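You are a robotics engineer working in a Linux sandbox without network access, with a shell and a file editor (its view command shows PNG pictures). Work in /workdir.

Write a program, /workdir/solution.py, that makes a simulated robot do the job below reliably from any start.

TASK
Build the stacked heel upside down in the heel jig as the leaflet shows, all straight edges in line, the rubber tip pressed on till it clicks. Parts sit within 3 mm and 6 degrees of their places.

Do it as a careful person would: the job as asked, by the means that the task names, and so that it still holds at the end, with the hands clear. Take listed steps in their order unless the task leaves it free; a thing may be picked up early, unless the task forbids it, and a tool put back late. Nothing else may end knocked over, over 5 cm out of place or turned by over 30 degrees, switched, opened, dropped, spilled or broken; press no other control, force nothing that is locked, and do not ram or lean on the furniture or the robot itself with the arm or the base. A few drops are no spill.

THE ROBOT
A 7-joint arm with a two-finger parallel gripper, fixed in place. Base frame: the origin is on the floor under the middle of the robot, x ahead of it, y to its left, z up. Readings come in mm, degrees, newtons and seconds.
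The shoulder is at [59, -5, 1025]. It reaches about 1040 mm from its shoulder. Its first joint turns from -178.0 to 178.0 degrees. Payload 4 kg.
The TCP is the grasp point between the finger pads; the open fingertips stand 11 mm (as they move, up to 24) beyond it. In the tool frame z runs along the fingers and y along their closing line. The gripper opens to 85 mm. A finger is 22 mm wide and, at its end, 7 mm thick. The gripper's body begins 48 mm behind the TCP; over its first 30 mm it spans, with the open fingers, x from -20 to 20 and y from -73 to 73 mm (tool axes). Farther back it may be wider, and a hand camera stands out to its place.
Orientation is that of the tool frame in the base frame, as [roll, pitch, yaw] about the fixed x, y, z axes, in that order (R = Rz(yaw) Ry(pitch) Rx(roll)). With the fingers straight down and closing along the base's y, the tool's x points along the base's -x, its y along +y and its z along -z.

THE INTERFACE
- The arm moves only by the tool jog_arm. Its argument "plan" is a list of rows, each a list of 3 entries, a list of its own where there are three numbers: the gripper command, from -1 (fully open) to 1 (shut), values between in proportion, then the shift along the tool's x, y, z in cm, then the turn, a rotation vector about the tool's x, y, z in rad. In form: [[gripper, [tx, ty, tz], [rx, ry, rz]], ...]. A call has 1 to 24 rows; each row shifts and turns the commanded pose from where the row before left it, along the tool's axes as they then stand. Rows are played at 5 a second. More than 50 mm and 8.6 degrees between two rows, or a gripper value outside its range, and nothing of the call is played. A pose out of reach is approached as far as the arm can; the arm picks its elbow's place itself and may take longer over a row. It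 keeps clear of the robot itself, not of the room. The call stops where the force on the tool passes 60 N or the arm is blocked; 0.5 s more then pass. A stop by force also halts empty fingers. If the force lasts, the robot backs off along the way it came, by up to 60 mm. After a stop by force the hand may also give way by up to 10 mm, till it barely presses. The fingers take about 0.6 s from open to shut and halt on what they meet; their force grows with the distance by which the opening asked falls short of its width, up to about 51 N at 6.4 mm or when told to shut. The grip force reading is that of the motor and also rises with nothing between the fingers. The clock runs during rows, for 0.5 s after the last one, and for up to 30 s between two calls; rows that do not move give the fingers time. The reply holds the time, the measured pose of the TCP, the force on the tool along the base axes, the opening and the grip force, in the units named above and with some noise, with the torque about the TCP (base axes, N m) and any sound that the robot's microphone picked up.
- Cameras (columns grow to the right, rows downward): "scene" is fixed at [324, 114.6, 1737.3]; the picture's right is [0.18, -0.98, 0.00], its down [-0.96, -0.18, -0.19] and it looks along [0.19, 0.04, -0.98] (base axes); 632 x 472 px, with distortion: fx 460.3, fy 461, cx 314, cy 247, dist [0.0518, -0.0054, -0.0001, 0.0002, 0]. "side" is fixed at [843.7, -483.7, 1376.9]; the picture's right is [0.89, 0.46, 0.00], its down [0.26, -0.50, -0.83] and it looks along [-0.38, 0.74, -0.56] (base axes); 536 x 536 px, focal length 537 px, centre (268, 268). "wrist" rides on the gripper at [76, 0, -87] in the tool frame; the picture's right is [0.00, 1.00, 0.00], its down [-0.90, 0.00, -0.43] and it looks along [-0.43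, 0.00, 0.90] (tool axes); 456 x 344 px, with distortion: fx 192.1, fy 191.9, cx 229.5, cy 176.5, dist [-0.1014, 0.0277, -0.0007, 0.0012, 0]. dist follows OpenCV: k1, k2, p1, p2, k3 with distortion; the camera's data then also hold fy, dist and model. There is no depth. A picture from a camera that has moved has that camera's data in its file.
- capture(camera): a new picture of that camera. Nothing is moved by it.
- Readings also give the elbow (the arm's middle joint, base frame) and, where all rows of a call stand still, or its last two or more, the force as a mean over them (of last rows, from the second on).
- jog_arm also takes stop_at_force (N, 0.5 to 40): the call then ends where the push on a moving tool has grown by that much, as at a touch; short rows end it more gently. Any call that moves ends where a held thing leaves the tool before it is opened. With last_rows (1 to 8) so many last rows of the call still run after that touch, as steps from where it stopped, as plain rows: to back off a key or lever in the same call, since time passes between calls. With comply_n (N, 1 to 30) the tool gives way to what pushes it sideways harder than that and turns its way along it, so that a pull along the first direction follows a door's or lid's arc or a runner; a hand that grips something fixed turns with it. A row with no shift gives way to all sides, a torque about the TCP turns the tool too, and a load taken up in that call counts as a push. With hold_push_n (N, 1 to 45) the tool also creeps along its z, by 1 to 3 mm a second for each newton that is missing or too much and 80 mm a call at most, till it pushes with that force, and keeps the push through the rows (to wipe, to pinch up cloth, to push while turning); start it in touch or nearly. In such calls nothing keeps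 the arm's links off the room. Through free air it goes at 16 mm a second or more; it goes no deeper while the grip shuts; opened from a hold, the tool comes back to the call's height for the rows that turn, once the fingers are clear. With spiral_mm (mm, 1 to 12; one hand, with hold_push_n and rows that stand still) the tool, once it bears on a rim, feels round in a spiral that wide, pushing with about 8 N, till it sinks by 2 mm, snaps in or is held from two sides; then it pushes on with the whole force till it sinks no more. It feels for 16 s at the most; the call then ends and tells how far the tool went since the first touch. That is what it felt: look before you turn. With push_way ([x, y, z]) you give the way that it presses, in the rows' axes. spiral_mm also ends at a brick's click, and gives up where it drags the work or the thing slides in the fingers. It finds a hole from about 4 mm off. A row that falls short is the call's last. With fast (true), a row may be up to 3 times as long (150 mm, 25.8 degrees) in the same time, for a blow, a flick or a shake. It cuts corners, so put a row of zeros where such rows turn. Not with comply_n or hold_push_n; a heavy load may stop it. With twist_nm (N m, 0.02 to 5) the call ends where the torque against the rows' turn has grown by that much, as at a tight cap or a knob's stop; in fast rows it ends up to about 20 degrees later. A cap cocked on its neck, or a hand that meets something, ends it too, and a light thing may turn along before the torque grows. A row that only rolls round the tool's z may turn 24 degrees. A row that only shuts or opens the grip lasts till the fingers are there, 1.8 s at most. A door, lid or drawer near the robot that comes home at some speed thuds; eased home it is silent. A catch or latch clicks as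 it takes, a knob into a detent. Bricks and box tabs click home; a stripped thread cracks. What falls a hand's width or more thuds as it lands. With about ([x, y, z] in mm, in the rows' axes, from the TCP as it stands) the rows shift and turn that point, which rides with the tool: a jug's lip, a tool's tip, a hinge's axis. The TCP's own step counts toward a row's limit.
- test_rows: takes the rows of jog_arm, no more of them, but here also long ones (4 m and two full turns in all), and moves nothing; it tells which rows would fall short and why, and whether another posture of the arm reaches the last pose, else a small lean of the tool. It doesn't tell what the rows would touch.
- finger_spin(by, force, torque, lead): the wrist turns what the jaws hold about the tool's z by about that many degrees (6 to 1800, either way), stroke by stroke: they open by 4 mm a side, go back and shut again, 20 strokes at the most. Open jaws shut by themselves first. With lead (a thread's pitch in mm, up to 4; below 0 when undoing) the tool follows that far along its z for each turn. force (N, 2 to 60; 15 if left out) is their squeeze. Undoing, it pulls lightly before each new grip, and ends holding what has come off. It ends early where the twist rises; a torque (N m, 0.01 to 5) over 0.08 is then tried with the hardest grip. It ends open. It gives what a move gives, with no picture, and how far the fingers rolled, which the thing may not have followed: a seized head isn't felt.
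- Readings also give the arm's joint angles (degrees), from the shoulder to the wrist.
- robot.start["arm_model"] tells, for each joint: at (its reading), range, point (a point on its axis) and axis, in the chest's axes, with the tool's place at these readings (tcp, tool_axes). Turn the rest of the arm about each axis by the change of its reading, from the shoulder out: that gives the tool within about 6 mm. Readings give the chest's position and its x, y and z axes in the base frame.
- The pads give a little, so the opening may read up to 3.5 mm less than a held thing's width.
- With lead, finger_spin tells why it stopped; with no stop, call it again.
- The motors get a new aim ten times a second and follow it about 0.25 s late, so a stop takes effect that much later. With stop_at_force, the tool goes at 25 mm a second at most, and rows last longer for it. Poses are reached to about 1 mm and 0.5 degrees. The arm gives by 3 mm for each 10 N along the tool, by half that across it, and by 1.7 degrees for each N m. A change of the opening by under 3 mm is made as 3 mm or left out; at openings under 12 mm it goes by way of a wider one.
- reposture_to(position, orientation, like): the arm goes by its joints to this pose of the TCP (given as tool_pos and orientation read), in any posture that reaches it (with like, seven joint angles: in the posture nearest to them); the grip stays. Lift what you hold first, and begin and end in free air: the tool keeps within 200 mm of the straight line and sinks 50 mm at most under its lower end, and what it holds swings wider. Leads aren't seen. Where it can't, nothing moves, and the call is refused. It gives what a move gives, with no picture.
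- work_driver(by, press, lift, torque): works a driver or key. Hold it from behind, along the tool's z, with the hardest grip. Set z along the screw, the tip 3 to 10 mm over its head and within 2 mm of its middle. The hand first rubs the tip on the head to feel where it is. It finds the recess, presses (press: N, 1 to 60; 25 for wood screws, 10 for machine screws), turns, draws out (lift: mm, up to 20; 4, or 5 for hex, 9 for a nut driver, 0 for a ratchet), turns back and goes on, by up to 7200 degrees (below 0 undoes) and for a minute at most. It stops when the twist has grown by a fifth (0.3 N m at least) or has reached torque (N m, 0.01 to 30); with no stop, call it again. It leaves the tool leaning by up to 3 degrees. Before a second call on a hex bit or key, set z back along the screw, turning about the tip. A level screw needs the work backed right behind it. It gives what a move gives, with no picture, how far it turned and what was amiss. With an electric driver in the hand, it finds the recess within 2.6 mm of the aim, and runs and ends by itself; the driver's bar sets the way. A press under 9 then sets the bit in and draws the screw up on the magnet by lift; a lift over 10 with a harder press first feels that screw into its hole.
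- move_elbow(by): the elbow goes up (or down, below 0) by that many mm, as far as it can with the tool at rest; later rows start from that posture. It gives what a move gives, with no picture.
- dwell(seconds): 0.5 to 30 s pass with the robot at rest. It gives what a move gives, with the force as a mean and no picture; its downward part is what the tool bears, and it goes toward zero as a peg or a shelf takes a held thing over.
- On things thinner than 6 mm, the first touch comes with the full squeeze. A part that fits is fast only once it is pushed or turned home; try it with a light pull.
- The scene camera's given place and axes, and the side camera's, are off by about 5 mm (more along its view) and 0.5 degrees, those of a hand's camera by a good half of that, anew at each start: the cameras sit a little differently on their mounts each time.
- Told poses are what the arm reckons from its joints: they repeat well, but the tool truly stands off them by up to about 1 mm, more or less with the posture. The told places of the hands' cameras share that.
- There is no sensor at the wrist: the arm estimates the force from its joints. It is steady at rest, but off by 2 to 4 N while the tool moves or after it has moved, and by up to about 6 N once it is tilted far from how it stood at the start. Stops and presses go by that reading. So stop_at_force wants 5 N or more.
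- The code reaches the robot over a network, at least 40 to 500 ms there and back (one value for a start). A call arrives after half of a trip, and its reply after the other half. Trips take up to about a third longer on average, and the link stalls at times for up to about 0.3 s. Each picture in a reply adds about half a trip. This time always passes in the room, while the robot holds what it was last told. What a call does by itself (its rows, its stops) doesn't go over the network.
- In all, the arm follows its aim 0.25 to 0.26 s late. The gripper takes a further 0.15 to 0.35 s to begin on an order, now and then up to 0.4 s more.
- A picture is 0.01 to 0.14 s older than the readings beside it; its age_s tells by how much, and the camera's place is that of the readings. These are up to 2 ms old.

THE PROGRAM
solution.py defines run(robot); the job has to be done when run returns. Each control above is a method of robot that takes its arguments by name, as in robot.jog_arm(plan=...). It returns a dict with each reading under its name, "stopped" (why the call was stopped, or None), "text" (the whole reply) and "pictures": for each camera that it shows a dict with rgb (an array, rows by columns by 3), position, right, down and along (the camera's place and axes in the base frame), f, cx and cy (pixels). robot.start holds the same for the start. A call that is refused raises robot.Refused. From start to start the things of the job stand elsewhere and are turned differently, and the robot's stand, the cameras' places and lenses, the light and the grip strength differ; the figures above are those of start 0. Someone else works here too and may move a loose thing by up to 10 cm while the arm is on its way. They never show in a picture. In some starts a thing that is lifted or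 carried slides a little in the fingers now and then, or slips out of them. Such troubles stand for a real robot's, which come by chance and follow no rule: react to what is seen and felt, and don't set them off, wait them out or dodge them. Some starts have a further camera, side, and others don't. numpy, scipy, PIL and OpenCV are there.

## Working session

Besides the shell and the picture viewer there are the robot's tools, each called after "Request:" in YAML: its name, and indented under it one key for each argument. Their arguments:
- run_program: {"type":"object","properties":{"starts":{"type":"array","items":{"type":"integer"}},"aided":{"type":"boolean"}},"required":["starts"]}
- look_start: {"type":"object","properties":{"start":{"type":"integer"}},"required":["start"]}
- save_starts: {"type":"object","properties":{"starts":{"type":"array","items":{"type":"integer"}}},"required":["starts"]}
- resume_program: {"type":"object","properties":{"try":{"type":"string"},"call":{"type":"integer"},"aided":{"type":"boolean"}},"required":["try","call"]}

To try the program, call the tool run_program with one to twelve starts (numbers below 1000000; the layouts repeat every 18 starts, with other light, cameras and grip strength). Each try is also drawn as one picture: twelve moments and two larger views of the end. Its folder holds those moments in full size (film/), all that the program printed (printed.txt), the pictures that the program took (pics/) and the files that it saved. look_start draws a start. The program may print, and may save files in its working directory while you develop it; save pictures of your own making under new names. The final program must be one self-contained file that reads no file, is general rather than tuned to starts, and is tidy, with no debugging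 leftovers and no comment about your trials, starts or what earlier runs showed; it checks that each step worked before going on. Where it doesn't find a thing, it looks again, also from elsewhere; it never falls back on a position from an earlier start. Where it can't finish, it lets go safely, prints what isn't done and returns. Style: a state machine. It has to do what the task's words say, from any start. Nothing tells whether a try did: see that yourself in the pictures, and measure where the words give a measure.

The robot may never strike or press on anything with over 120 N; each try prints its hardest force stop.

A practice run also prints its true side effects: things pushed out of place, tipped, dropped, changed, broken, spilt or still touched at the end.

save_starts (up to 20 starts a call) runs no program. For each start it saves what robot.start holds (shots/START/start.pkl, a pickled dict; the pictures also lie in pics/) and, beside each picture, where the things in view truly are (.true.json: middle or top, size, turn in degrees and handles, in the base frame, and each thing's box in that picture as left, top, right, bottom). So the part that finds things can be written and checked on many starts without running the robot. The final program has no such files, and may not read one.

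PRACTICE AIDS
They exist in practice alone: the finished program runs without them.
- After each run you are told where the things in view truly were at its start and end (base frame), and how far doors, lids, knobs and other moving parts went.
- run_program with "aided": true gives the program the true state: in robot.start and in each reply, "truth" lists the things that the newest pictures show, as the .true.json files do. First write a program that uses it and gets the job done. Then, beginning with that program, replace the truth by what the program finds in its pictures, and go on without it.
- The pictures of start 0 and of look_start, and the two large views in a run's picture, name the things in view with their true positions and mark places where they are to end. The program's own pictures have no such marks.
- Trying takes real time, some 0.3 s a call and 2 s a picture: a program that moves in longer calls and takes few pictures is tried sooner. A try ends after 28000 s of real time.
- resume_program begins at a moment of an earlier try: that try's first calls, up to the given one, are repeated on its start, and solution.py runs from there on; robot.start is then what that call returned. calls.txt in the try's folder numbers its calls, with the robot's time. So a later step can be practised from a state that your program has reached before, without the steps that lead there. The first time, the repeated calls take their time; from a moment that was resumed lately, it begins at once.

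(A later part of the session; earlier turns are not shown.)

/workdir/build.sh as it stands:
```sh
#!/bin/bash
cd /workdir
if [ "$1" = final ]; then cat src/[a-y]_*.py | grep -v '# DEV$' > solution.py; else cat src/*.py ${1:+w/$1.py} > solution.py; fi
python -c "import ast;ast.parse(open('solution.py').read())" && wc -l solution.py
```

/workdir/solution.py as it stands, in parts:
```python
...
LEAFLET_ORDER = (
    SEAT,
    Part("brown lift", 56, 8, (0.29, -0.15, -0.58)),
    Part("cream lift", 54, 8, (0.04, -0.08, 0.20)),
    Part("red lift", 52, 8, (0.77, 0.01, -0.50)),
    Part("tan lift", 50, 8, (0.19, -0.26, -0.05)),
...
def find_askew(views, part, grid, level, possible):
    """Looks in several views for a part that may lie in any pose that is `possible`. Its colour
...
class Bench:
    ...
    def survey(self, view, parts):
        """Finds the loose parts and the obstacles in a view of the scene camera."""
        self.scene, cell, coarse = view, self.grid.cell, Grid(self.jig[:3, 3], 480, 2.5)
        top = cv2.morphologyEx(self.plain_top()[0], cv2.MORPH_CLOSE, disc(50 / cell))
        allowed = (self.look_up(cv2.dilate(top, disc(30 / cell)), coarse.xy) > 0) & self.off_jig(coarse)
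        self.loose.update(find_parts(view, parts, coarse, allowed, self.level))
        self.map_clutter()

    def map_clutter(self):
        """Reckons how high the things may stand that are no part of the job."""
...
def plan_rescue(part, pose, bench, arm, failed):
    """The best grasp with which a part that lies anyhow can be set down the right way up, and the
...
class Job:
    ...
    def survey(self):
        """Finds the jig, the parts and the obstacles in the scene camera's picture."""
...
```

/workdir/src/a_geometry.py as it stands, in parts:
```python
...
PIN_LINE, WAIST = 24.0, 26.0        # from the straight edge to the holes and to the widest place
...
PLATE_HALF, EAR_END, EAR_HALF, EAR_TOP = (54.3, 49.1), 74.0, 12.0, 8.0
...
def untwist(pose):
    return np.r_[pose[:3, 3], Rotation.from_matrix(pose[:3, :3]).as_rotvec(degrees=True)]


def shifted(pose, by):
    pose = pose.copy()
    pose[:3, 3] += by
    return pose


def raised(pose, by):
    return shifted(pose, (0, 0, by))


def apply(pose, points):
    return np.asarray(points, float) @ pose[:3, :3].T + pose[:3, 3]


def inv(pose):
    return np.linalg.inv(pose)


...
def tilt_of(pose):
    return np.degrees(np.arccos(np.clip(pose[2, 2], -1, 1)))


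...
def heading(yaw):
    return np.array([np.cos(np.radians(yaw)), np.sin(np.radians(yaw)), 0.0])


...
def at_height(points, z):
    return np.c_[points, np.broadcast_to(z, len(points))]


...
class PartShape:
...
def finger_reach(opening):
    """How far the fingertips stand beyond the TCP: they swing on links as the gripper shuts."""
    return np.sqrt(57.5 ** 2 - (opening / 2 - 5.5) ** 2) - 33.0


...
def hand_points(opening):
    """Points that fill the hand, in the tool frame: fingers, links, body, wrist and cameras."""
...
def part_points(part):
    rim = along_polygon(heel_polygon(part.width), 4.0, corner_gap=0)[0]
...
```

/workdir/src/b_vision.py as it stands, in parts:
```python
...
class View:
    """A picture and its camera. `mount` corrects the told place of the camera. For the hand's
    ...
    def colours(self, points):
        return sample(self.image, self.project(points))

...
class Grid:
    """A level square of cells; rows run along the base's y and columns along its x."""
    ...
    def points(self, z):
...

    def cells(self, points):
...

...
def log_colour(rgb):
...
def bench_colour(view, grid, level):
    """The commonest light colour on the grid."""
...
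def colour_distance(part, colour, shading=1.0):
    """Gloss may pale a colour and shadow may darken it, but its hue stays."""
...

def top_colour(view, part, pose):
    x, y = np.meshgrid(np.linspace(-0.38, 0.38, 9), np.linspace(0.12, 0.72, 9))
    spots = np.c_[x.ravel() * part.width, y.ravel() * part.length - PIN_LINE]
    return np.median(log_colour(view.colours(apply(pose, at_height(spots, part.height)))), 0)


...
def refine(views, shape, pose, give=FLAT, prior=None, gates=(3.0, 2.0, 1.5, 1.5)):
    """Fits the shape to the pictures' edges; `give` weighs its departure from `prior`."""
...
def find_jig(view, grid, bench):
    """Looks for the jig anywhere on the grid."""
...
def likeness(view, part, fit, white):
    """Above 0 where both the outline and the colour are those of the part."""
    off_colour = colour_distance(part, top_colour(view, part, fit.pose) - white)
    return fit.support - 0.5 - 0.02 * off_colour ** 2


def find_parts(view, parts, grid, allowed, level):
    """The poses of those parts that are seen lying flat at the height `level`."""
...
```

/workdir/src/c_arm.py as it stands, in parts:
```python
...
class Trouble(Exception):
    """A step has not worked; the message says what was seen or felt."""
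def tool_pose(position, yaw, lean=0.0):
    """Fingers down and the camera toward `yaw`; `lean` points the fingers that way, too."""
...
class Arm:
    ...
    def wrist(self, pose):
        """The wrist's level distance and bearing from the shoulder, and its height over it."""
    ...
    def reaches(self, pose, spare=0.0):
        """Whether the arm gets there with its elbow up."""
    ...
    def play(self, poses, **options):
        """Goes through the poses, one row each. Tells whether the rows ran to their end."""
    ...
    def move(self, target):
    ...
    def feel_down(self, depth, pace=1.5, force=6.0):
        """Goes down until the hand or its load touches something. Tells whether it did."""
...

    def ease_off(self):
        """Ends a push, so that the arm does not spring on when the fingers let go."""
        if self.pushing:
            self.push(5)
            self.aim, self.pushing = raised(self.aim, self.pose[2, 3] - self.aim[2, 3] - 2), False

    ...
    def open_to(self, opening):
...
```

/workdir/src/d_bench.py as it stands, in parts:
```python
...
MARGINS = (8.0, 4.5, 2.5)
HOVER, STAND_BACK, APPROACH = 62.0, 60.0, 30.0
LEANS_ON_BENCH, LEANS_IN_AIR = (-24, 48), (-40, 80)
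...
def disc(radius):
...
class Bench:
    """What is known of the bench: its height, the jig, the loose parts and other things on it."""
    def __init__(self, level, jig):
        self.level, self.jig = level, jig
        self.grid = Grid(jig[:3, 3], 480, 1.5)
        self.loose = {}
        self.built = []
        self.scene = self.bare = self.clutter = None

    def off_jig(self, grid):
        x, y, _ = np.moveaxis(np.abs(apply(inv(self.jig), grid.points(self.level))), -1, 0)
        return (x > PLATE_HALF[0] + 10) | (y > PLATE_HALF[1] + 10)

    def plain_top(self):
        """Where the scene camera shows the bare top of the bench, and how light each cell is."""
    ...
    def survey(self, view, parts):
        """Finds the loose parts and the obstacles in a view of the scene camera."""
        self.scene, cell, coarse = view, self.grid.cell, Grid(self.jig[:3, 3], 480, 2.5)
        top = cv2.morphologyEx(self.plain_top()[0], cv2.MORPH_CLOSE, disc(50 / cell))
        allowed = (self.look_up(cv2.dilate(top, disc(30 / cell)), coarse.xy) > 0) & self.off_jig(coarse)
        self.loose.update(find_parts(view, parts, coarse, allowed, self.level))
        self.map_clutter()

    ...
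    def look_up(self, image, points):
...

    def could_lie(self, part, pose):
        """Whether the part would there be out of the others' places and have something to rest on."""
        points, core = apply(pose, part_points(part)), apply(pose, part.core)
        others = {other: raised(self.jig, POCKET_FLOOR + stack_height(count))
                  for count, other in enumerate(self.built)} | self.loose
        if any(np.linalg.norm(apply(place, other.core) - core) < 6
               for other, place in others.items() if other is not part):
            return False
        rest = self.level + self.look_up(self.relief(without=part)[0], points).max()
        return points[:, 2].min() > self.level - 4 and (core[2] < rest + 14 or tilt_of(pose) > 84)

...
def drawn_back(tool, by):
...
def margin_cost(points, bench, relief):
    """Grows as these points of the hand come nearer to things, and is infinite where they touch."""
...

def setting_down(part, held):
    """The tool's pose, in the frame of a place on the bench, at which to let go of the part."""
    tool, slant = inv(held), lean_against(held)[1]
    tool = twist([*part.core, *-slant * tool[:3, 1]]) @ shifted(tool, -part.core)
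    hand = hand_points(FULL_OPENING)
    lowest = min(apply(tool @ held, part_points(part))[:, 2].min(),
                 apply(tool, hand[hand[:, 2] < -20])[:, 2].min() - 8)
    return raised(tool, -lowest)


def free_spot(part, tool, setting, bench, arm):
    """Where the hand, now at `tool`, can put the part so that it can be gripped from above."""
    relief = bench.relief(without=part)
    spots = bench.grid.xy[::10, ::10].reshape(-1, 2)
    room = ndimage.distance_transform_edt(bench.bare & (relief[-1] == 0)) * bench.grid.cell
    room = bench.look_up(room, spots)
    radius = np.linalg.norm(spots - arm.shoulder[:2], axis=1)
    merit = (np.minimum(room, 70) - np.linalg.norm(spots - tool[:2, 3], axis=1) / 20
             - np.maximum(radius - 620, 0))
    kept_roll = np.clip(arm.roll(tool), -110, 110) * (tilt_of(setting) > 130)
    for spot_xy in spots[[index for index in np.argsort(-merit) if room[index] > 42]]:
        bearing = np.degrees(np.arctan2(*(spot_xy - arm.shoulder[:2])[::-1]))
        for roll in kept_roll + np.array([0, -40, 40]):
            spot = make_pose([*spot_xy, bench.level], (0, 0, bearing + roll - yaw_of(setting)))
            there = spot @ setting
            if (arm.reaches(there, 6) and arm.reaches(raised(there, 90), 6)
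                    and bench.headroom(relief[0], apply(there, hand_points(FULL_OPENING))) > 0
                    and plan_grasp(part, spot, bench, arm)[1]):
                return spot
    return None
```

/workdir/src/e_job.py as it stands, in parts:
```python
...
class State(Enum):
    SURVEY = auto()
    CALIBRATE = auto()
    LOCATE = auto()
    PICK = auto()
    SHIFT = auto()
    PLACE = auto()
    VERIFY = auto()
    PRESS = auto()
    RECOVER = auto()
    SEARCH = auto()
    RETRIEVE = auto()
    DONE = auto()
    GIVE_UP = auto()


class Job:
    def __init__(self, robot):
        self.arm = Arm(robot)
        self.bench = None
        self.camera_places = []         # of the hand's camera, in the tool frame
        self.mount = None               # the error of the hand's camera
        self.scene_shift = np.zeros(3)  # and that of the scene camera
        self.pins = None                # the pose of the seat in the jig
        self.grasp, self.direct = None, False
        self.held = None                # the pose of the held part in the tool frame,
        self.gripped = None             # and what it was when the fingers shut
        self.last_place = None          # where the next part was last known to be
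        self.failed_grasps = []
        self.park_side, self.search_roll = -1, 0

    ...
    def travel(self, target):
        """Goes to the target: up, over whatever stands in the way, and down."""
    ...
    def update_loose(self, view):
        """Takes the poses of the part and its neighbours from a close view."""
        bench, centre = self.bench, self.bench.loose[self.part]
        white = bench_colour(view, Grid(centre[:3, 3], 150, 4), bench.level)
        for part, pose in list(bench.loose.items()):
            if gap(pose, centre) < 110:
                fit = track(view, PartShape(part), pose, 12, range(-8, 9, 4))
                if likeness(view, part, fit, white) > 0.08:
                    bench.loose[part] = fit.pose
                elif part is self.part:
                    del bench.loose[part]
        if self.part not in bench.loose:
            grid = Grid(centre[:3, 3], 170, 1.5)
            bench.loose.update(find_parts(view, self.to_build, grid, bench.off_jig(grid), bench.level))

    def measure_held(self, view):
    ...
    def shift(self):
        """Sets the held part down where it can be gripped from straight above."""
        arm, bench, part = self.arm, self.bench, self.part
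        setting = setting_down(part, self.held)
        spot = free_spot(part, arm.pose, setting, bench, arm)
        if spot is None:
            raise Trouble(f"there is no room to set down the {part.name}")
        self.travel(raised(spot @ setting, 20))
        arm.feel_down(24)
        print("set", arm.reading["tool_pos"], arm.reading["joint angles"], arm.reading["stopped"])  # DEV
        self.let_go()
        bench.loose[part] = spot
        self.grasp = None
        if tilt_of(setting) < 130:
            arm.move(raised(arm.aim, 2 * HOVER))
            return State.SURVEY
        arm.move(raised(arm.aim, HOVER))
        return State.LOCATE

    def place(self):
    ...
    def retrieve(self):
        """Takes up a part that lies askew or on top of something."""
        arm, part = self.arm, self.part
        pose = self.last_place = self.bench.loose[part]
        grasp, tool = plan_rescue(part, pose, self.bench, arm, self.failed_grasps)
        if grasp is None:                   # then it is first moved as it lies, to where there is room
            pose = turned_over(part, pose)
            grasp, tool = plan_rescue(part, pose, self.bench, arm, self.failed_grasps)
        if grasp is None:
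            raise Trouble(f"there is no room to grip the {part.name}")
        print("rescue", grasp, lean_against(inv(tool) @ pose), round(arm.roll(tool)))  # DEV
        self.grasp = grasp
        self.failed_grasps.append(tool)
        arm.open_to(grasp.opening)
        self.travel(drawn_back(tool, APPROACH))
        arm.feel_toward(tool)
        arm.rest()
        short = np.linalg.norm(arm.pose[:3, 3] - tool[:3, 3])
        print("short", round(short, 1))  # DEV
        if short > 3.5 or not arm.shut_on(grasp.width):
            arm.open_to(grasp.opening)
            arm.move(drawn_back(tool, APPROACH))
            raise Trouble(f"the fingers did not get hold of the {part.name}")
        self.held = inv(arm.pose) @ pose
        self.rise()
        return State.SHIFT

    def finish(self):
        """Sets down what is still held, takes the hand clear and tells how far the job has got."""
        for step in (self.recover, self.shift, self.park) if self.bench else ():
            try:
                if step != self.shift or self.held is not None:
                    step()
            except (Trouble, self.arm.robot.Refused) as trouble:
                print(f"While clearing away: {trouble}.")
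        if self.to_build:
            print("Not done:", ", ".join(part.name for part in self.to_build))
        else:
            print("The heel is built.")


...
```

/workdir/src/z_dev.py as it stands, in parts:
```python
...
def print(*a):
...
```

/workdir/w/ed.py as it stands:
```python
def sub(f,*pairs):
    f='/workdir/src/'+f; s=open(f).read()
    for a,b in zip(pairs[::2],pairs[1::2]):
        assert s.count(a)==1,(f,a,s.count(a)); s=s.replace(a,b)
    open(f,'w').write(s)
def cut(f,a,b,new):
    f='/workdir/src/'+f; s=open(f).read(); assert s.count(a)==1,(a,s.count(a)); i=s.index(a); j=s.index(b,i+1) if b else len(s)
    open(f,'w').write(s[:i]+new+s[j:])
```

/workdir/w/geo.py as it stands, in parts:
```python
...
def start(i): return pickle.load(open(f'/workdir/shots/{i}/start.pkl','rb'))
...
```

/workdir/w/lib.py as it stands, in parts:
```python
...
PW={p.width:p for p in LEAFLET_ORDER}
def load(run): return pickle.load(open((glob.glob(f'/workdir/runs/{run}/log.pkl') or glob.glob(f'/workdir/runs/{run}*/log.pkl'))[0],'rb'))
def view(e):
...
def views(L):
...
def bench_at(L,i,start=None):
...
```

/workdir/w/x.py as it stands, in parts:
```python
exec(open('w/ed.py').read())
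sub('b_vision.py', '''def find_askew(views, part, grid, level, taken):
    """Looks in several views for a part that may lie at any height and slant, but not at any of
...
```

View /workdir/w/a.png

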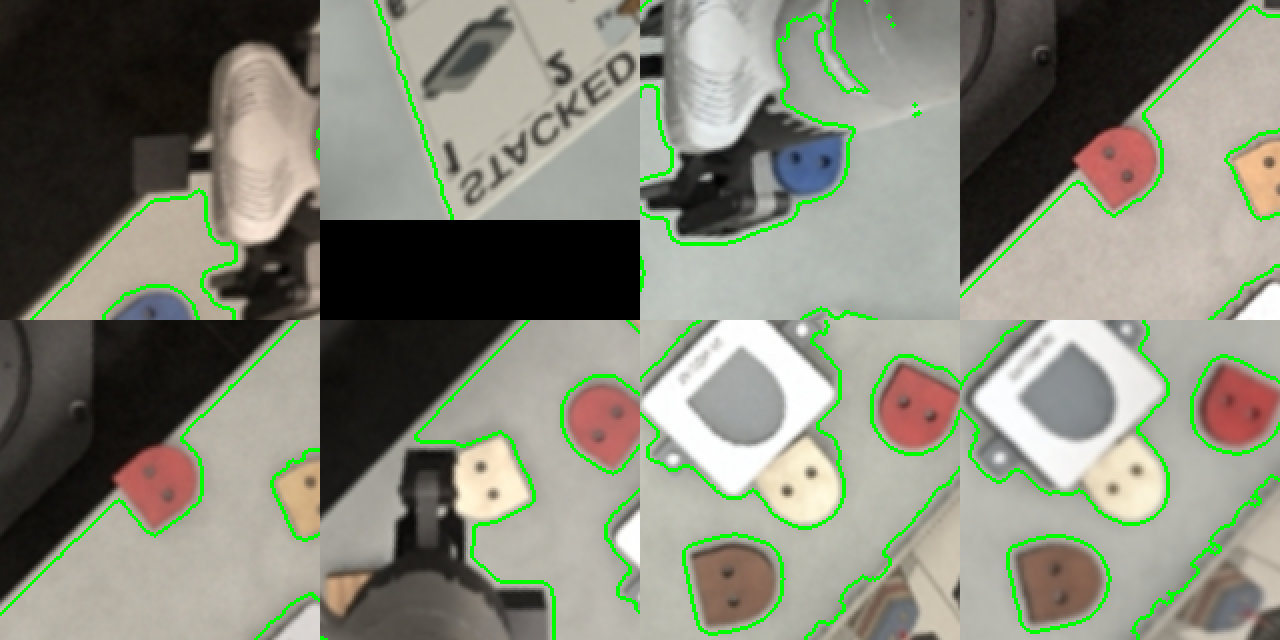

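```bash
cd /workdir && cat > w/e1.py <<'EOF'
exec(open('w/ed.py').read())
sub('src/d_bench.py',
'''        self.scene = self.bare = self.clutter = None

    def off_jig(self, grid):
        x, y, _ = np.moveaxis(np.abs(apply(inv(self.jig), grid.points(self.level))), -1, 0)
        return (x > PLATE_HALF[0] + 10) | (y > PLATE_HALF[1] + 10)
''','''        self.scene = self.top = self.bare = self.clutter = None

    def off_jig(self, grid):
        x, y, _ = np.moveaxis(np.abs(apply(inv(self.jig), grid.points(self.level))), -1, 0)
        return (x > PLATE_HALF[0] + 10) | (y > PLATE_HALF[1] + 10)

    def find_loose(self, view, parts, grid):
        """Looks for these parts on the bench's top, which leaves out the leaflet's pictures."""
        allowed = (self.look_up(self.top, grid.xy) > 0) & self.off_jig(grid)
        self.loose.update(find_parts(view, parts, grid, allowed, self.level))
''',
'''        self.scene, cell, coarse = view, self.grid.cell, Grid(self.jig[:3, 3], 480, 2.5)
        top = cv2.morphologyEx(self.plain_top()[0], cv2.MORPH_CLOSE, disc(50 / cell))
        allowed = (self.look_up(cv2.dilate(top, disc(30 / cell)), coarse.xy) > 0) & self.off_jig(coarse)
        self.loose.update(find_parts(view, parts, coarse, allowed, self.level))
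''','''        self.scene, cell = view, self.grid.cell
        top = self.plain_top()[0] | ~self.off_jig(self.grid)
        top = cv2.morphologyEx(top, cv2.MORPH_CLOSE, disc(50 / cell))
        self.top = cv2.dilate(top, disc(16 / cell))
        self.find_loose(view, parts, Grid(self.jig[:3, 3], 480, 2.5))
''',
'''    def could_lie(self, part, pose):''','''    def room(self, relief):
        """How far each cell lies from whatever stands on the bench; below 0 inside such things."""
        free = self.bare & (relief[-1] == 0)
        return (ndimage.distance_transform_edt(free)
                - ndimage.distance_transform_edt(~free)) * self.grid.cell

    def could_lie(self, part, pose):''',
'''        rest = self.level + self.look_up(self.relief(without=part)[0], points).max()
''','''        rest = self.level + self.look_up(self.relief(without=part)[0], np.r_[points, [core]]).max()
''',
'''    room = ndimage.distance_transform_edt(bench.bare & (relief[-1] == 0)) * bench.grid.cell
    room = bench.look_up(room, spots)
''','''    room = bench.look_up(bench.room(relief), spots)
''',
'''def setting_down(part, held):''','''def plan_drag(part, pose, bench, arm):
    """The tool's pose with the shut fingers over the part, and the way out into the open."""
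    relief, core = bench.relief(without=part), apply(pose, part.core)
    room, top = bench.room(relief), apply(pose, part_points(part))[:, 2].max()
    ways = sorted((DRAG * heading(yaw) for yaw in range(0, 360, 30)), reverse=True,
                  key=lambda way: bench.look_up(room, core + np.outer((0.3, 0.6, 1), way)).sum())
    for way, lean, roll in itertools.product(ways[:5], (0, 16, 32, 48), (0, -45, 45, -90, 90)):
        tool = tool_pose(core, arm.wrist(pose)[1] + roll, lean)
        tool = raised(drawn_back(tool, finger_reach(0)), part.height / 2 + 11 * heading(lean)[1])
        over = raised(tool, top - core[2] + 10)
        path = (over, tool, shifted(tool, way / 2), shifted(tool, way))
        if all(arm.reaches(each, 4)
               and margin_cost(apply(each, hand_points(0)), bench, relief) < np.inf for each in path):
            return over, way
    return None, None


def setting_down(part, held):''',
'HOVER, STAND_BACK, APPROACH = 62.0, 60.0, 30.0','HOVER, STAND_BACK, APPROACH, DRAG = 62.0, 60.0, 30.0, 45.0')
sub('src/e_job.py',
'''            grid = Grid(centre[:3, 3], 170, 1.5)
            bench.loose.update(find_parts(view, self.to_build, grid, bench.off_jig(grid), bench.level))
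''','''            bench.find_loose(view, self.to_build, Grid(centre[:3, 3], 170, 1.5))
''',
'''    RETRIEVE = auto()
''','''    RETRIEVE = auto()
    DRAG = auto()
''',
'''        if grasp is None:
            raise Trouble(f"there is no room to grip the {part.name}")
''','''        if grasp is None:
            return State.DRAG
''',
'''    def finish(self):''','''    def drag(self):
        """Draws a part that there is no room to grip into the open, with the shut fingers on it."""
        arm, bench, part = self.arm, self.bench, self.part
        over, way = plan_drag(part, bench.loose[part], bench, arm)
        if over is None:
            raise Trouble(f"there is no room to get at the {part.name}")
        arm.open_to(0.0)
        self.travel(over)
        if not arm.feel_down(arm.fingertips - bench.level - 3):
            raise Trouble(f"the fingers did not meet the {part.name}")
        print("drag", way, round(arm.fingertips - bench.level, 1), round(tilt_of(over)))  # DEV
        arm.wipe(way, 8)
        print("dragged", round(arm.fingertips - bench.level, 1), arm.reading["contact_force"], arm.reading["stopped"])  # DEV
        self.last_place = shifted(bench.loose.pop(part), way)
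        return State.RECOVER

    def finish(self):''',
'''        if tilt_of(setting) < 130:
            arm.move(raised(arm.aim, 2 * HOVER))
            return State.SURVEY
        arm.move(raised(arm.aim, HOVER))
        return State.LOCATE
''','''        arm.move(raised(arm.aim, 2 * HOVER if tilt_of(setting) < 130 else HOVER))
        return State.SURVEY if self.tried_grasps else State.LOCATE
''')
s=open('src/e_job.py').read().replace('failed_grasps','tried_grasps'); open('src/e_job.py','w').write(s)
sub('src/c_arm.py','''    def ease_off(self):''','''    def wipe(self, way, force):
        """Goes that way over what is under the tool, bearing down on it with that force."""
        path = [shifted(self.aim, share * way) for share in np.linspace(0, 1, 13)]
        self.play(path, hold_push_n=force, push_way=(-self.aim[2, :3]).tolist())
        self.aim = self.pose

    def ease_off(self):''')
EOF
python w/e1.py && cat > w/dragtest.py <<'EOF'

# dev only: drags each of the first parts once before picking it
MOST_TROUBLES = 16
_locate, _DRAGGED = Job.locate, set()
def _drag_locate(self):
    if len(self.bench.built) >= 3: raise SystemExit("enough")
    if self.part in _DRAGGED or self.part not in self.bench.loose: return _locate(self)
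    _DRAGGED.add(self.part); print("from", untwist(self.bench.loose[self.part]))
    return State.DRAG
Job.locate = _drag_locate
EOF
./build.sh dragtest; python w/t13.py 2>&1 | cut -c1-170
```

```text
1818 solution.py
0 (90,0,12) (270,16,12)* (90,0,12) (270,0,12) (270,0,12) (90,0,12) (90,0,12) flip 180 -48 roll -126 drop 14 spot 0 0.0s
1 (270,24,12)* (0,0,12) (0,0,12) (0,8,12)* (90,0,12) (90,0,12) (90,0,12) flip 90 -48 roll -72 drop 13 spot -69 0.0s
2 unseen (90,0,12) (0,0,12) (90,0,12) (0,0,12) (90,0,12) (90,0,12) flip 270 -48 roll 132 drop 14 spot 0 0.0s
3 (90,0,6) (0,0,12) (315,8,12)* (90,0,12) (90,0,12) (90,0,12) (90,0,12) flip 270 -48 roll -125 drop 14 spot 69 0.0s
4 (90,0,12) (90,0,12) (90,0,12) (180,0,12) (90,0,12) (270,8,12)* (0,24,12)* flip 225 -48 roll -107 drop 14 spot -1 0.0s
5 (90,0,12) (90,0,12) (90,0,12) (180,0,12) (90,0,12) (0,0,12) (90,0,12) flip 0 -48 roll -80 drop 15 spot -82 0.1s
6 (0,0,12) (90,0,12) (0,0,12) (90,0,12) (0,0,12) (90,0,12) (90,0,12) flip 135 -40 roll -99 drop 29 spot 70 0.1s
7 (90,0,6) (0,0,12) (90,0,12) (90,0,12) (270,0,12) (315,0,12) (90,0,12) flip 90 -40 roll 49 drop 28 spot 69 0.0s
8 (90,0,12) (45,0,12) (90,0,12) (180,8,12)* (90,0,12) (270,0,12) (180,16,12)* flip 45 -48 roll -109 drop 8 spot -77 0.1s
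9 (90,0,12) (90,0,12) (90,8,12)* (0,8,12)* (90,0,12) (90,0,12) (90,0,12) flip 0 -40 roll -39 drop 30 spot -74 0.1s
10 (0,0,12) (45,0,12) (90,0,12) (0,8,12)* (90,0,12) (45,16,12)* (180,16,12)* flip 90 -40 roll -96 drop 28 spot -80 0.0s
11 (90,0,12) (90,0,12) (90,0,12) (90,24,12)* (270,0,12) (90,0,12) (90,0,12) flip 270 -48 roll 115 drop 14 spot -69 0.0s
12 (90,0,12) (90,0,12) (90,0,12) (180,0,12) (90,0,12) (45,16,12)* (90,0,12) flip 90 -40 roll -96 drop 28 spot 0 0.0s
13 (180,16,12)* (90,0,12) (90,0,12) (270,32,12)* (90,0,12) (90,0,12) (90,0,12) flip 90 -40 roll -142 drop 28 spot 74 0.0s
14 (90,0,12) (90,0,12) (90,0,12) (90,0,12) (90,0,12) (90,0,12) (90,0,12) flip 270 -48 roll 23 drop 14 spot -80 0.0s
15 (90,0,12) (90,0,12) (0,0,12) (90,0,12) (90,0,12) (90,0,12) (90,0,12) flip 90 -48 roll -86 drop 13 spot -73 0.0s
16 (90,0,12) (90,0,12) (0,0,12) (90,0,12) (90,0,12) (90,0,12) (90,0,12) flip 90 -48 roll 61 drop 13 spot -70 0.0s
17 (90,0,12) (90,0,12) (90,0,12) (90,16,12)* (90,0,12) (180,0,12) (90,0,12) flip 270 -40 roll 65 drop 34 spot -73 0.1sTraceback (most recent call last):
  File "/workdir/w/e1.py", line 2, in <module>
    sub('src/d_bench.py',
    ~~~^^^^^^^^^^^^^^^^^^
    '''        self.scene = self.bare = self.clutter = None
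    ^^^^^^^^^^^^^^^^^^^^^^^^^^^^^^^^^^^^^^^^^^^^^^^^^^^^^^^
    ...<56 lines>...
    def setting_down(part, held):''',
    ^^^^^^^^^^^^^^^^^^^^^^^^^^^^^^^^^
    'HOVER, STAND_BACK, APPROACH = 62.0, 60.0, 30.0','HOVER, STAND_BACK, APPROACH, DRAG = 62.0, 60.0, 30.0, 45.0')
    ^^^^^^^^^^^^^^^^^^^^^^^^^^^^^^^^^^^^^^^^^^^^^^^^^^^^^^^^^^^^^^^^^^^^^^^^^^^^^^^^^^^^^^^^^^^^^^^^^^^^^^^^^^^^^^
  File "<string>", line 2, in sub
FileNotFoundError: [Errno 2] No such file or directory: '/workdir/src/src/d_bench.py'
cat: w/dragtest.py: No such file or directory
```

Request:
run_program:
  starts: [0,10]
  aided: true

```text
start 0: the program ran to its end; ended at 418 s after 321 calls; force stops 0; side effects: none; picture: runs/022_start0/film.png
truly, at the start (base frame, mm): heel seat middle [362.0, 278.0, 769.0], turned -5.0 degrees; heel lift middle [770.0, 224.0, 744.0], turned 130.0 degrees; heel lift middle [448.0, 183.0, 744.0], turned 66.0 degrees; heel lift middle [539.0, 138.0, 744.0], turned 128.0 degrees; heel lift middle [581.0, 49.0, 744.0], turned 113.0 degrees; heel lift middle [665.0, 123.0, 744.0], turned -148.0 degrees; rubber heel tip middle [741.0, 82.0, 745.0], turned 45.0 degrees
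truly, at the end (base frame, mm): heel seat middle [620.0, 224.0, 781.0], turned -45.0 degrees; heel lift middle [620.0, 224.0, 770.0], turned -45.0 degrees; heel lift middle [619.0, 223.0, 778.0], turned -45.0 degrees; heel lift middle [619.0, 223.0, 786.0], turned -45.0 degrees; heel lift middle [618.0, 222.0, 794.0], turned -45.0 degrees; heel lift middle [617.0, 221.0, 802.0], turned -45.0 degrees; rubber heel tip middle [616.0, 220.0, 812.0], turned -46.0 degrees
[411 p57] The rubber tip is pressed on.
[418 p57] The heel is built.

start 10: the program ran to its end; ended at 405 s after 324 calls; force stops 0; side effects: none; picture: runs/022_start10/film.png
truly, at the start (base frame, mm): heel seat middle [346.0, 353.0, 769.0], turned 142.0 degrees; heel lift middle [544.0, 501.0, 744.0], turned -102.0 degrees; heel lift middle [592.0, 428.0, 744.0], turned -37.0 degrees; heel lift middle [675.0, 374.0, 744.0], turned 27.0 degrees; heel lift middle [245.0, 477.0, 744.0], turned 47.0 degrees; heel lift middle [559.0, 201.0, 744.0], turned -133.0 degrees; rubber heel tip middle [778.0, 178.0, 745.0], turned 172.0 degrees
truly, at the end (base frame, mm): heel seat middle [550.0, 366.0, 781.0], turned -45.0 degrees; heel lift middle [549.0, 365.0, 770.0], turned -45.0 degrees; heel lift middle [548.0, 365.0, 778.0], turned -45.0 degrees; heel lift middle [548.0, 364.0, 786.0], turned -45.0 degrees; heel lift middle [547.0, 363.0, 794.0], turned -45.0 degrees; heel lift middle [546.0, 363.0, 802.0], turned -45.0 degrees; rubber heel tip middle [545.0, 362.0, 812.0], turned -45.0 degrees
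[398 p57] The rubber tip is pressed on.
[405 p57] The heel is built.
```

```bash
cd /workdir && cat w/ed.py; sed -i "s#sub('src/#sub('#" w/e1.py && python w/e1.py && cat > w/dragtest.py <<'EOF'

# dev only: drags each of the first parts once before picking it
MOST_TROUBLES = 16
_locate, _DRAGGED = Job.locate, set()
def _drag_locate(self):
    if len(self.bench.built) >= 3: return State.GIVE_UP
    if self.part in _DRAGGED or self.part not in self.bench.loose: return _locate(self)
    _DRAGGED.add(self.part); print("from", untwist(self.bench.loose[self.part]))
    return State.DRAG
Job.locate = _drag_locate
EOF
./build.sh dragtest && grep -c "def plan_drag" solution.py && cat > w/t14.py <<'EOF'
exec(open('w/lib.py').read())
for run,i,st in (('021_start10',35,10),('021_start16',99,16)):
    L=load(run); V=views(L); b,arm=bench_at(L,i,st); part=LEAFLET_ORDER[L[i]['built']]
    pose=b.loose[part]; b.loose={PW[w]:q for w,q in L[i-5]['loose'].items()}; b.survey(b.scene,LEAFLET_ORDER[L[i]['built']:]); b.loose[part]=pose; b.map_clutter()
    print({p.name:q[:2,3] for p,q in b.loose.items()})
    o,w=plan_drag(part,pose,b,arm); print(plan_rescue(part,pose,b,arm,[])[0], o is not None and (untwist(o),w))
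L=load('021_start1'); V=views(L); b,arm=bench_at(L,74,1); b.map_clutter(); part=LEAFLET_ORDER[3]
f=find_askew([V(k) for k in (72,73,74)],part,Grid(np.array([616.42,287.63,822]),120,2),b.level,b.could_lie); print(f.support, f.pose is not None and untwist(f.pose), plan_rescue(part,f.pose,b,arm,[])[0])
EOF
python w/t14.py
```

```text
def sub(f,*pairs):
    f='/workdir/src/'+f; s=open(f).read()
    for a,b in zip(pairs[::2],pairs[1::2]):
        assert s.count(a)==1,(f,a,s.count(a)); s=s.replace(a,b)
    open(f,'w').write(s)
def cut(f,a,b,new):
    f='/workdir/src/'+f; s=open(f).read(); assert s.count(a)==1,(a,s.count(a)); i=s.index(a); j=s.index(b,i+1) if b else len(s)
    open(f,'w').write(s[:i]+new+s[j:])
1875 solution.py
1
{'brown lift': array([621.01, 405.49]), 'cream lift': array([658.13, 511.78]), 'red lift': array([677.52, 371.35]), 'tan lift': array([244.46, 476.87]), 'blue lift': array([558.36, 200.67]), 'rubber tip': array([779.95, 177.57])}
None (array([ 612.64,  397.36,  800.08, -162.05,  -60.39,  -22.77]), array([22.5 , 38.97,  0.  ]))
{'rubber tip': array([590.2 , 372.99])}
None (array([582.28, 375.38, 827.22, 161.11, -40.17,  46.2 ]), array([-38.97,  22.5 ,   0.  ]))
0.9153952843273234 [616.47 287.94 810.85   1.04  -0.32 -53.57] Grasp(part=Part(name='red lift', width=52, height=8, colour=(0.77, 0.01, -0.5)), turn=90, lean=0, play=15, clear=0.8, ahead=0)
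```

```bash
cd /workdir && cat > w/t14.py <<'EOF'
exec(open('w/lib.py').read())
for run,i,st in (('021_start10',35,10),):
    L=load(run); V=views(L); b,arm=bench_at(L,i,st); part=LEAFLET_ORDER[L[i]['built']]
    pose=b.loose[part]; b.loose={PW[w]:q for w,q in L[15]['loose'].items() if w<58}; print({p.name:q[:2,3] for p,q in b.loose.items()}); b.survey(b.scene,LEAFLET_ORDER[L[i]['built']:]); b.loose[part]=pose; b.map_clutter()
    print({p.name:q[:2,3] for p,q in b.loose.items()})
    o,w=plan_drag(part,pose,b,arm); print(plan_rescue(part,pose,b,arm,[])[0], o is not None and (untwist(o),w))
    sc=np.uint8(np.clip(b.scene.colours(b.grid.points(740)),0,255))[...,::-1].copy()
    sc[cv2.morphologyEx(b.top,cv2.MORPH_GRADIENT,disc(1))>0]=(0,255,0)
    for p,q in b.loose.items():
        for c in b.grid.cells(apply(q,part_points(p))).astype(int): sc[c[1],c[0]]=(255,0,255)
    cv2.imwrite('w/a.png',cv2.resize(sc,None,fx=1.5,fy=1.5))
EOF
python w/t14.py
```

```text
{'brown lift': array([538.84, 502.76]), 'cream lift': array([589.81, 425.32]), 'red lift': array([677.42, 371.41]), 'tan lift': array([244.5 , 476.89]), 'blue lift': array([558.34, 200.67]), 'rubber tip': array([779.96, 177.57])}
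{'brown lift': array([621.01, 405.49]), 'cream lift': array([658.13, 511.78]), 'red lift': array([677.52, 371.35]), 'tan lift': array([244.46, 476.87]), 'blue lift': array([558.36, 200.67]), 'rubber tip': array([779.95, 177.57])}
None (array([ 612.64,  397.36,  800.08, -162.05,  -60.39,  -22.77]), array([22.5 , 38.97,  0.  ]))
```

View /workdir/w/a.png

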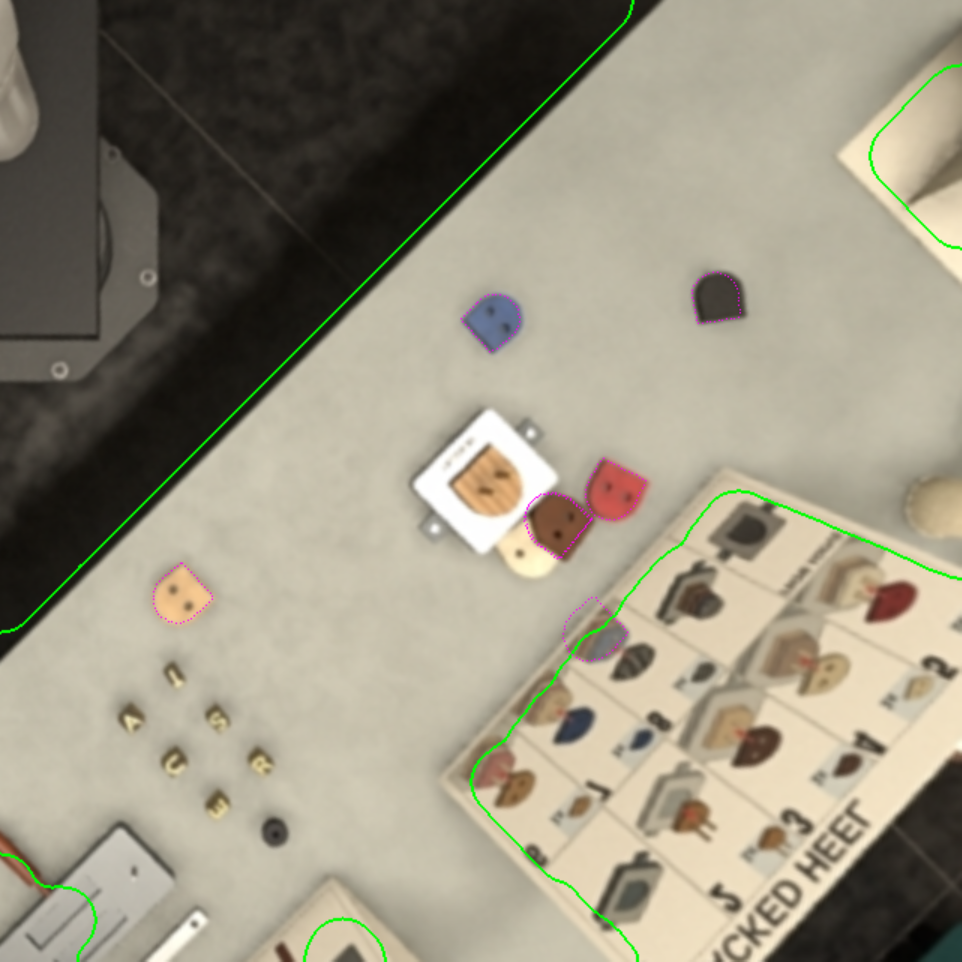

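Request:
run_program:
  starts: [0,10]
  aided: true

```text
start 0: the program ran to its end; ended at 366 s after 236 calls; force stops 0; side effects: none; picture: runs/023_start0/film.png
truly, at the start (base frame, mm): heel seat middle [362.0, 278.0, 769.0], turned -5.0 degrees; heel lift middle [770.0, 224.0, 744.0], turned 130.0 degrees; heel lift middle [448.0, 183.0, 744.0], turned 66.0 degrees; heel lift middle [539.0, 138.0, 744.0], turned 128.0 degrees; heel lift middle [581.0, 49.0, 744.0], turned 113.0 degrees; heel lift middle [665.0, 123.0, 744.0], turned -148.0 degrees; rubber heel tip middle [741.0, 82.0, 745.0], turned 45.0 degrees
truly, at the end (base frame, mm): heel seat middle [620.0, 224.0, 781.0], turned -45.0 degrees; heel lift middle [620.0, 224.0, 770.0], turned -45.0 degrees; heel lift middle [619.0, 223.0, 778.0], turned -45.0 degrees; heel lift middle [539.0, 138.0, 744.0], turned 128.0 degrees; heel lift middle [581.0, 49.0, 744.0], turned 113.0 degrees; heel lift middle [665.0, 123.0, 744.0], turned -148.0 degrees; rubber heel tip middle [741.0, 82.0, 745.0], turned 45.0 degrees
[61 p7] DRAG: the fingers did not meet the heel seat.
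[366 p44] Not done: red lift, tan lift, blue lift, rubber tip

start 10: the program ran to its end; ended at 294 s after 192 calls; force stops 0; side effects: none; picture: runs/023_start10/film.png
truly, at the start (base frame, mm): heel seat middle [346.0, 353.0, 769.0], turned 142.0 degrees; heel lift middle [544.0, 501.0, 744.0], turned -102.0 degrees; heel lift middle [592.0, 428.0, 744.0], turned -37.0 degrees; heel lift middle [675.0, 374.0, 744.0], turned 27.0 degrees; heel lift middle [245.0, 477.0, 744.0], turned 47.0 degrees; heel lift middle [559.0, 201.0, 744.0], turned -133.0 degrees; rubber heel tip middle [778.0, 178.0, 745.0], turned 172.0 degrees
truly, at the end (base frame, mm): heel seat middle [549.0, 366.0, 781.0], turned -45.0 degrees; heel lift middle [549.0, 366.0, 770.0], turned -45.0 degrees; heel lift middle [548.0, 365.0, 778.0], turned -45.0 degrees; heel lift middle [675.0, 374.0, 744.0], turned 27.0 degrees; heel lift middle [245.0, 477.0, 744.0], turned 47.0 degrees; heel lift middle [559.0, 201.0, 744.0], turned -133.0 degrees; rubber heel tip middle [778.0, 178.0, 745.0], turned 172.0 degrees
[146 p17] RECOVER: the arm did not get where it was sent.
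[221 p27] DRAG: the fingers did not meet the cream lift.
[294 p37] Not done: red lift, tan lift, blue lift, rubber tip
```

```bash
cd /workdir && grep -h -A3 -E "from|drag|DRAG|RECOVER" runs/023_start0/dev.txt runs/023_start10/dev.txt | cut -c1-220; cat > w/t16.py <<'EOF'
exec(open('w/lib.py').read())
import json
def spread(view,part,pose):
    x, y = np.meshgrid(np.linspace(-0.38, 0.38, 9), np.linspace(0.12, 0.72, 9))
    spots = np.c_[x.ravel() * part.width, y.ravel() * part.length - PIN_LINE]
    c=log_colour(view.colours(apply(pose, at_height(spots, part.height))))
    return np.median(np.abs(c-np.median(c,0)),0)
R={p:[] for p in LEAFLET_ORDER}
for s in range(0,58,2):
    st=pickle.load(open(f'shots/{s}/start.pkl','rb')); T=json.load(open(glob.glob(f'shots/{s}/pics/*scene*.true.json')[0]))['things']
    v=View(st['pictures']['scene']); jig=find_jig(v,Grid(v.eye,850,3),740)
    b=Bench(740,jig); b.survey(v,LEAFLET_ORDER); white=bench_colour(v,b.grid,740)
    for p,q in b.loose.items():
        t=[t['centre'] for t in T if 'heel' in t['name'] and t['size'][0]==p.width]
        f=refine([v],PartShape(p),q); r=np.r_[spread(v,p,q),f.support,likeness(v,p,f,white)]
        if not t or np.hypot(*(apply(q,p.middle)[:2]-t[0][:2]))>25: print('ghost',s,p.name,r)
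        else: R[p].append(r)
for p,r in R.items(): print(p.name,len(r),np.max(r,0).round(3),np.min(r,0)[3:])
L=load('021_start10'); b,arm=bench_at(L,35,10); p=LEAFLET_ORDER[2]; f=refine([b.scene],PartShape(p),b.loose[p]); print(spread(b.scene,p,b.loose[p]),f.support,likeness(b.scene,p,f,bench_colour(b.scene,b.grid,740)))
EOF
python w/t16.py
```

```text
[52 p7] from [362.11 270.7  738.96   0.     0.    -4.76]
[61 p7] DRAG: the fingers did not meet the heel seat.
[88 p11] search [402.48 330.16 738.96] 0.72 [403.66 331.1  740.38  -1.45  -5.17  -3.7 ]
[88 p11] rescue Grasp(part=Part(name='heel seat', width=58, height=14, colour=(0.25, -0.29, -0.24)), turn=0, lean=0, play=15, clear=0.8, ahead=0) (np.float64(-1.0235653038697197e-15), np.float64(0.0)) -51
[98 p11] short 1.4
--
[172 p21] from [774.9  228.63 738.96   0.     0.   131.04]
[179 p21] drag [ -0. -45.   0.] 8.2 164
[182 p21] dragged 8.0 [-0.4, 3.4, 7.4] None
[206 p25] search [776.59 185.76 738.96] 0.93 [776.96 184.84 739.89   0.94   0.22 129.91]
[213 p26] grasp 180 24 12 False
[220 p26] ground True 0.4
--
[278 p34] from [452.94 180.78 738.96   0.     0.    66.04]
[288 p34] drag [ 0. 45.  0.] 8.2 180
[291 p34] dragged 8.4 [0.4, -1.5, 8.8] None
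[315 p38] search [454.16 225.01 738.96] 0.98 [453.73 225.91 738.63   0.88   2.66  65.39]
[324 p39] grasp 90 0 12 True
[330 p39] ground True 0.51
--
[49 p7] from [348.15 358.37 739.66   0.     0.   141.48]
[54 p7] drag [22.5  38.97  0.  ] 52.5 180
[57 p7] dragged 52.2 [-0.5, -0.6, 7.4] None
[83 p11] search [368.15 399.71 739.66] 0.81 [323.12 453.69 739.38   0.42   0.61 140.47]
[96 p12] grasp 0 0 12 True
[102 p12] ground True 0.02
--
[132 p17] from [ 538.81  502.81  739.66   -0.     -0.   -103.79]
[141 p17] drag [-38.97  22.5    0.  ] 7.8 180
[144 p17] dragged 7.8 [3.1, 0.9, 8.0] None
[146 p17] RECOVER: the arm did not get where it was sent.
[173 p21] search [502.64 525.28 739.66] 0.92 [ 503.35  524.68  740.72   -0.01    0.22 -102.19]
[181 p22] grasp 90 0 12 True
[187 p22] ground True -0.12
--
[214 p27] from [589.75 425.31 739.66   0.     0.   -38.54]
[221 p27] DRAG: the fingers did not meet the cream lift.
[244 p31] search [589.83 425.43 739.66] 0.93 [589.78 425.18 739.38  -2.69   0.07 -37.18]
[250 p32] grasp 90 0 12 True
[257 p32] ground True -0.08
ghost 8 rubber tip [0.01 0.02 0.05 0.58 0.07]
heel seat 26 [0.01 0.02 0.1  0.94 0.42] [0.69 0.15]
brown lift 29 [0.02 0.01 0.03 0.97 0.46] [0.88 0.28]
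cream lift 29 [0.02 0.02 0.04 0.97 0.46] [0.73 0.21]
red lift 29 [0.12 0.01 0.09 0.97 0.47] [0.69 0.17]
tan lift 29 [0.01 0.01 0.04 0.96 0.45] [0.64 0.13]
blue lift 29 [0.03 0.03 0.04 0.97 0.43] [0.73 0.2 ]
rubber tip 28 [0.01 0.02 0.03 0.96 0.46] [0.96 0.45]
[0.05 0.06 0.06] 0.7670011148272016 0.14121430735501073
```

```bash
cd /workdir && awk '$0 ~ /(14[0-9]|21[4-9]|22[0-3])\.[0-9]/' runs/023_start10/calls.txt | cut -c1-330 | head -30; grep -A3 -B1 "\[14[46] p17\]" runs/023_start10/dev.txt | cut -c1-250
```

```text
86 141.1 s jog_arm
87 144.2 s jog_arm
88 145.3 s dwell
89 146.1 s jog_arm
90 147.1 s dwell
91 147.9 s jog_arm
92 149.4 s jog_arm
136 214.2 s dwell
137 214.2 s capture
138 215.9 s jog_arm
139 217.3 s jog_arm
140 218.4 s jog_arm
141 220.7 s jog_arm
142 221.8 s dwell
143 222.9 s jog_arm
[141 p17] drag [-38.97  22.5    0.  ] 7.8 180
[144 p17] dragged 7.8 [3.1, 0.9, 8.0] None
[146 p17] RECOVER: the arm did not get where it was sent.
[173 p21] search [502.64 525.28 739.66] 0.92 [ 503.35  524.68  740.72   -0.01    0.22 -102.19]
[181 p22] grasp 90 0 12 True
[187 p22] ground True -0.12
```

```bash
cd /workdir && cat > w/e1.py <<'EOF'
exec(open('w/ed.py').read())
sub('c_arm.py','''            self.aim = self.pose
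            raise Trouble("the arm did not get''','''            print("miss", self.pose[:3, 3] - self.aim[:3, 3], self.reading["stopped"], self.reading["text"][:200])  # DEV
            self.aim = self.pose
            raise Trouble("the arm did not get''')
sub('e_job.py','''        if not arm.feel_down(arm.fingertips - bench.level - 3):
''','''        arm.feel_down(arm.fingertips - bench.level + 2)
        if arm.fingertips < bench.level + 4:
''')
sub('b_vision.py','''def top_colour(view, part, pose):
''','''def top_colours(view, part, pose):
''','''    return np.median(log_colour(view.colours(apply(pose, at_height(spots, part.height)))), 0)
''','''    return log_colour(view.colours(apply(pose, at_height(spots, part.height))))


def top_colour(view, part, pose):
    return np.median(top_colours(view, part, pose), 0)
''','''    off_colour = colour_distance(part, top_colour(view, part, fit.pose) - white)
''','''    off_colour = np.median(colour_distance(part, top_colours(view, part, fit.pose) - white))
''')
EOF
python w/e1.py; python w/t16.py; ./build.sh dragtest
```

```text
ghost 8 rubber tip [0.01 0.02 0.05 0.58 0.06]
heel seat 26 [0.01 0.02 0.1  0.94 0.41] [0.69 0.15]
brown lift 29 [0.02 0.01 0.03 0.97 0.45] [0.88 0.28]
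cream lift 29 [0.02 0.02 0.04 0.97 0.46] [0.73 0.21]
red lift 29 [0.12 0.01 0.09 0.97 0.46] [0.69 0.16]
tan lift 29 [0.01 0.01 0.04 0.96 0.45] [0.64 0.13]
blue lift 29 [0.03 0.03 0.04 0.97 0.43] [0.73 0.19]
rubber tip 28 [0.01 0.02 0.03 0.96 0.46] [0.96 0.45]
[0.05 0.06 0.06] 0.7670011148272016 0.04112051597713148
1881 solution.py
```

Request:
run_program:
  starts: [10]
  aided: true

```text
start 10: the program ran to its end; ended at 421 s after 296 calls; force stops 0; side effects: none; picture: runs/024_start10/film.png
truly, at the start (base frame, mm): heel seat middle [346.0, 353.0, 769.0], turned 142.0 degrees; heel lift middle [544.0, 501.0, 744.0], turned -102.0 degrees; heel lift middle [592.0, 428.0, 744.0], turned -37.0 degrees; heel lift middle [675.0, 374.0, 744.0], turned 27.0 degrees; heel lift middle [245.0, 477.0, 744.0], turned 47.0 degrees; heel lift middle [559.0, 201.0, 744.0], turned -133.0 degrees; rubber heel tip middle [778.0, 178.0, 745.0], turned 172.0 degrees
truly, at the end (base frame, mm): heel seat middle [549.0, 366.0, 781.0], turned -46.0 degrees; heel lift middle [549.0, 366.0, 770.0], turned -46.0 degrees; heel lift middle [548.0, 365.0, 778.0], turned -45.0 degrees; heel lift middle [675.0, 374.0, 744.0], turned 27.0 degrees; heel lift middle [245.0, 477.0, 744.0], turned 47.0 degrees; heel lift middle [559.0, 201.0, 744.0], turned -133.0 degrees; rubber heel tip middle [778.0, 178.0, 745.0], turned 172.0 degrees
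[115 p14] PLACE: the part slipped out of the fingers.
[182 p26] PLACE: the part no longer lies in the fingers as it was gripped.
[240 p32] RECOVER: the arm did not get where it was sent.
[421 p57] Not done: red lift, tan lift, blue lift, rubber tip
```

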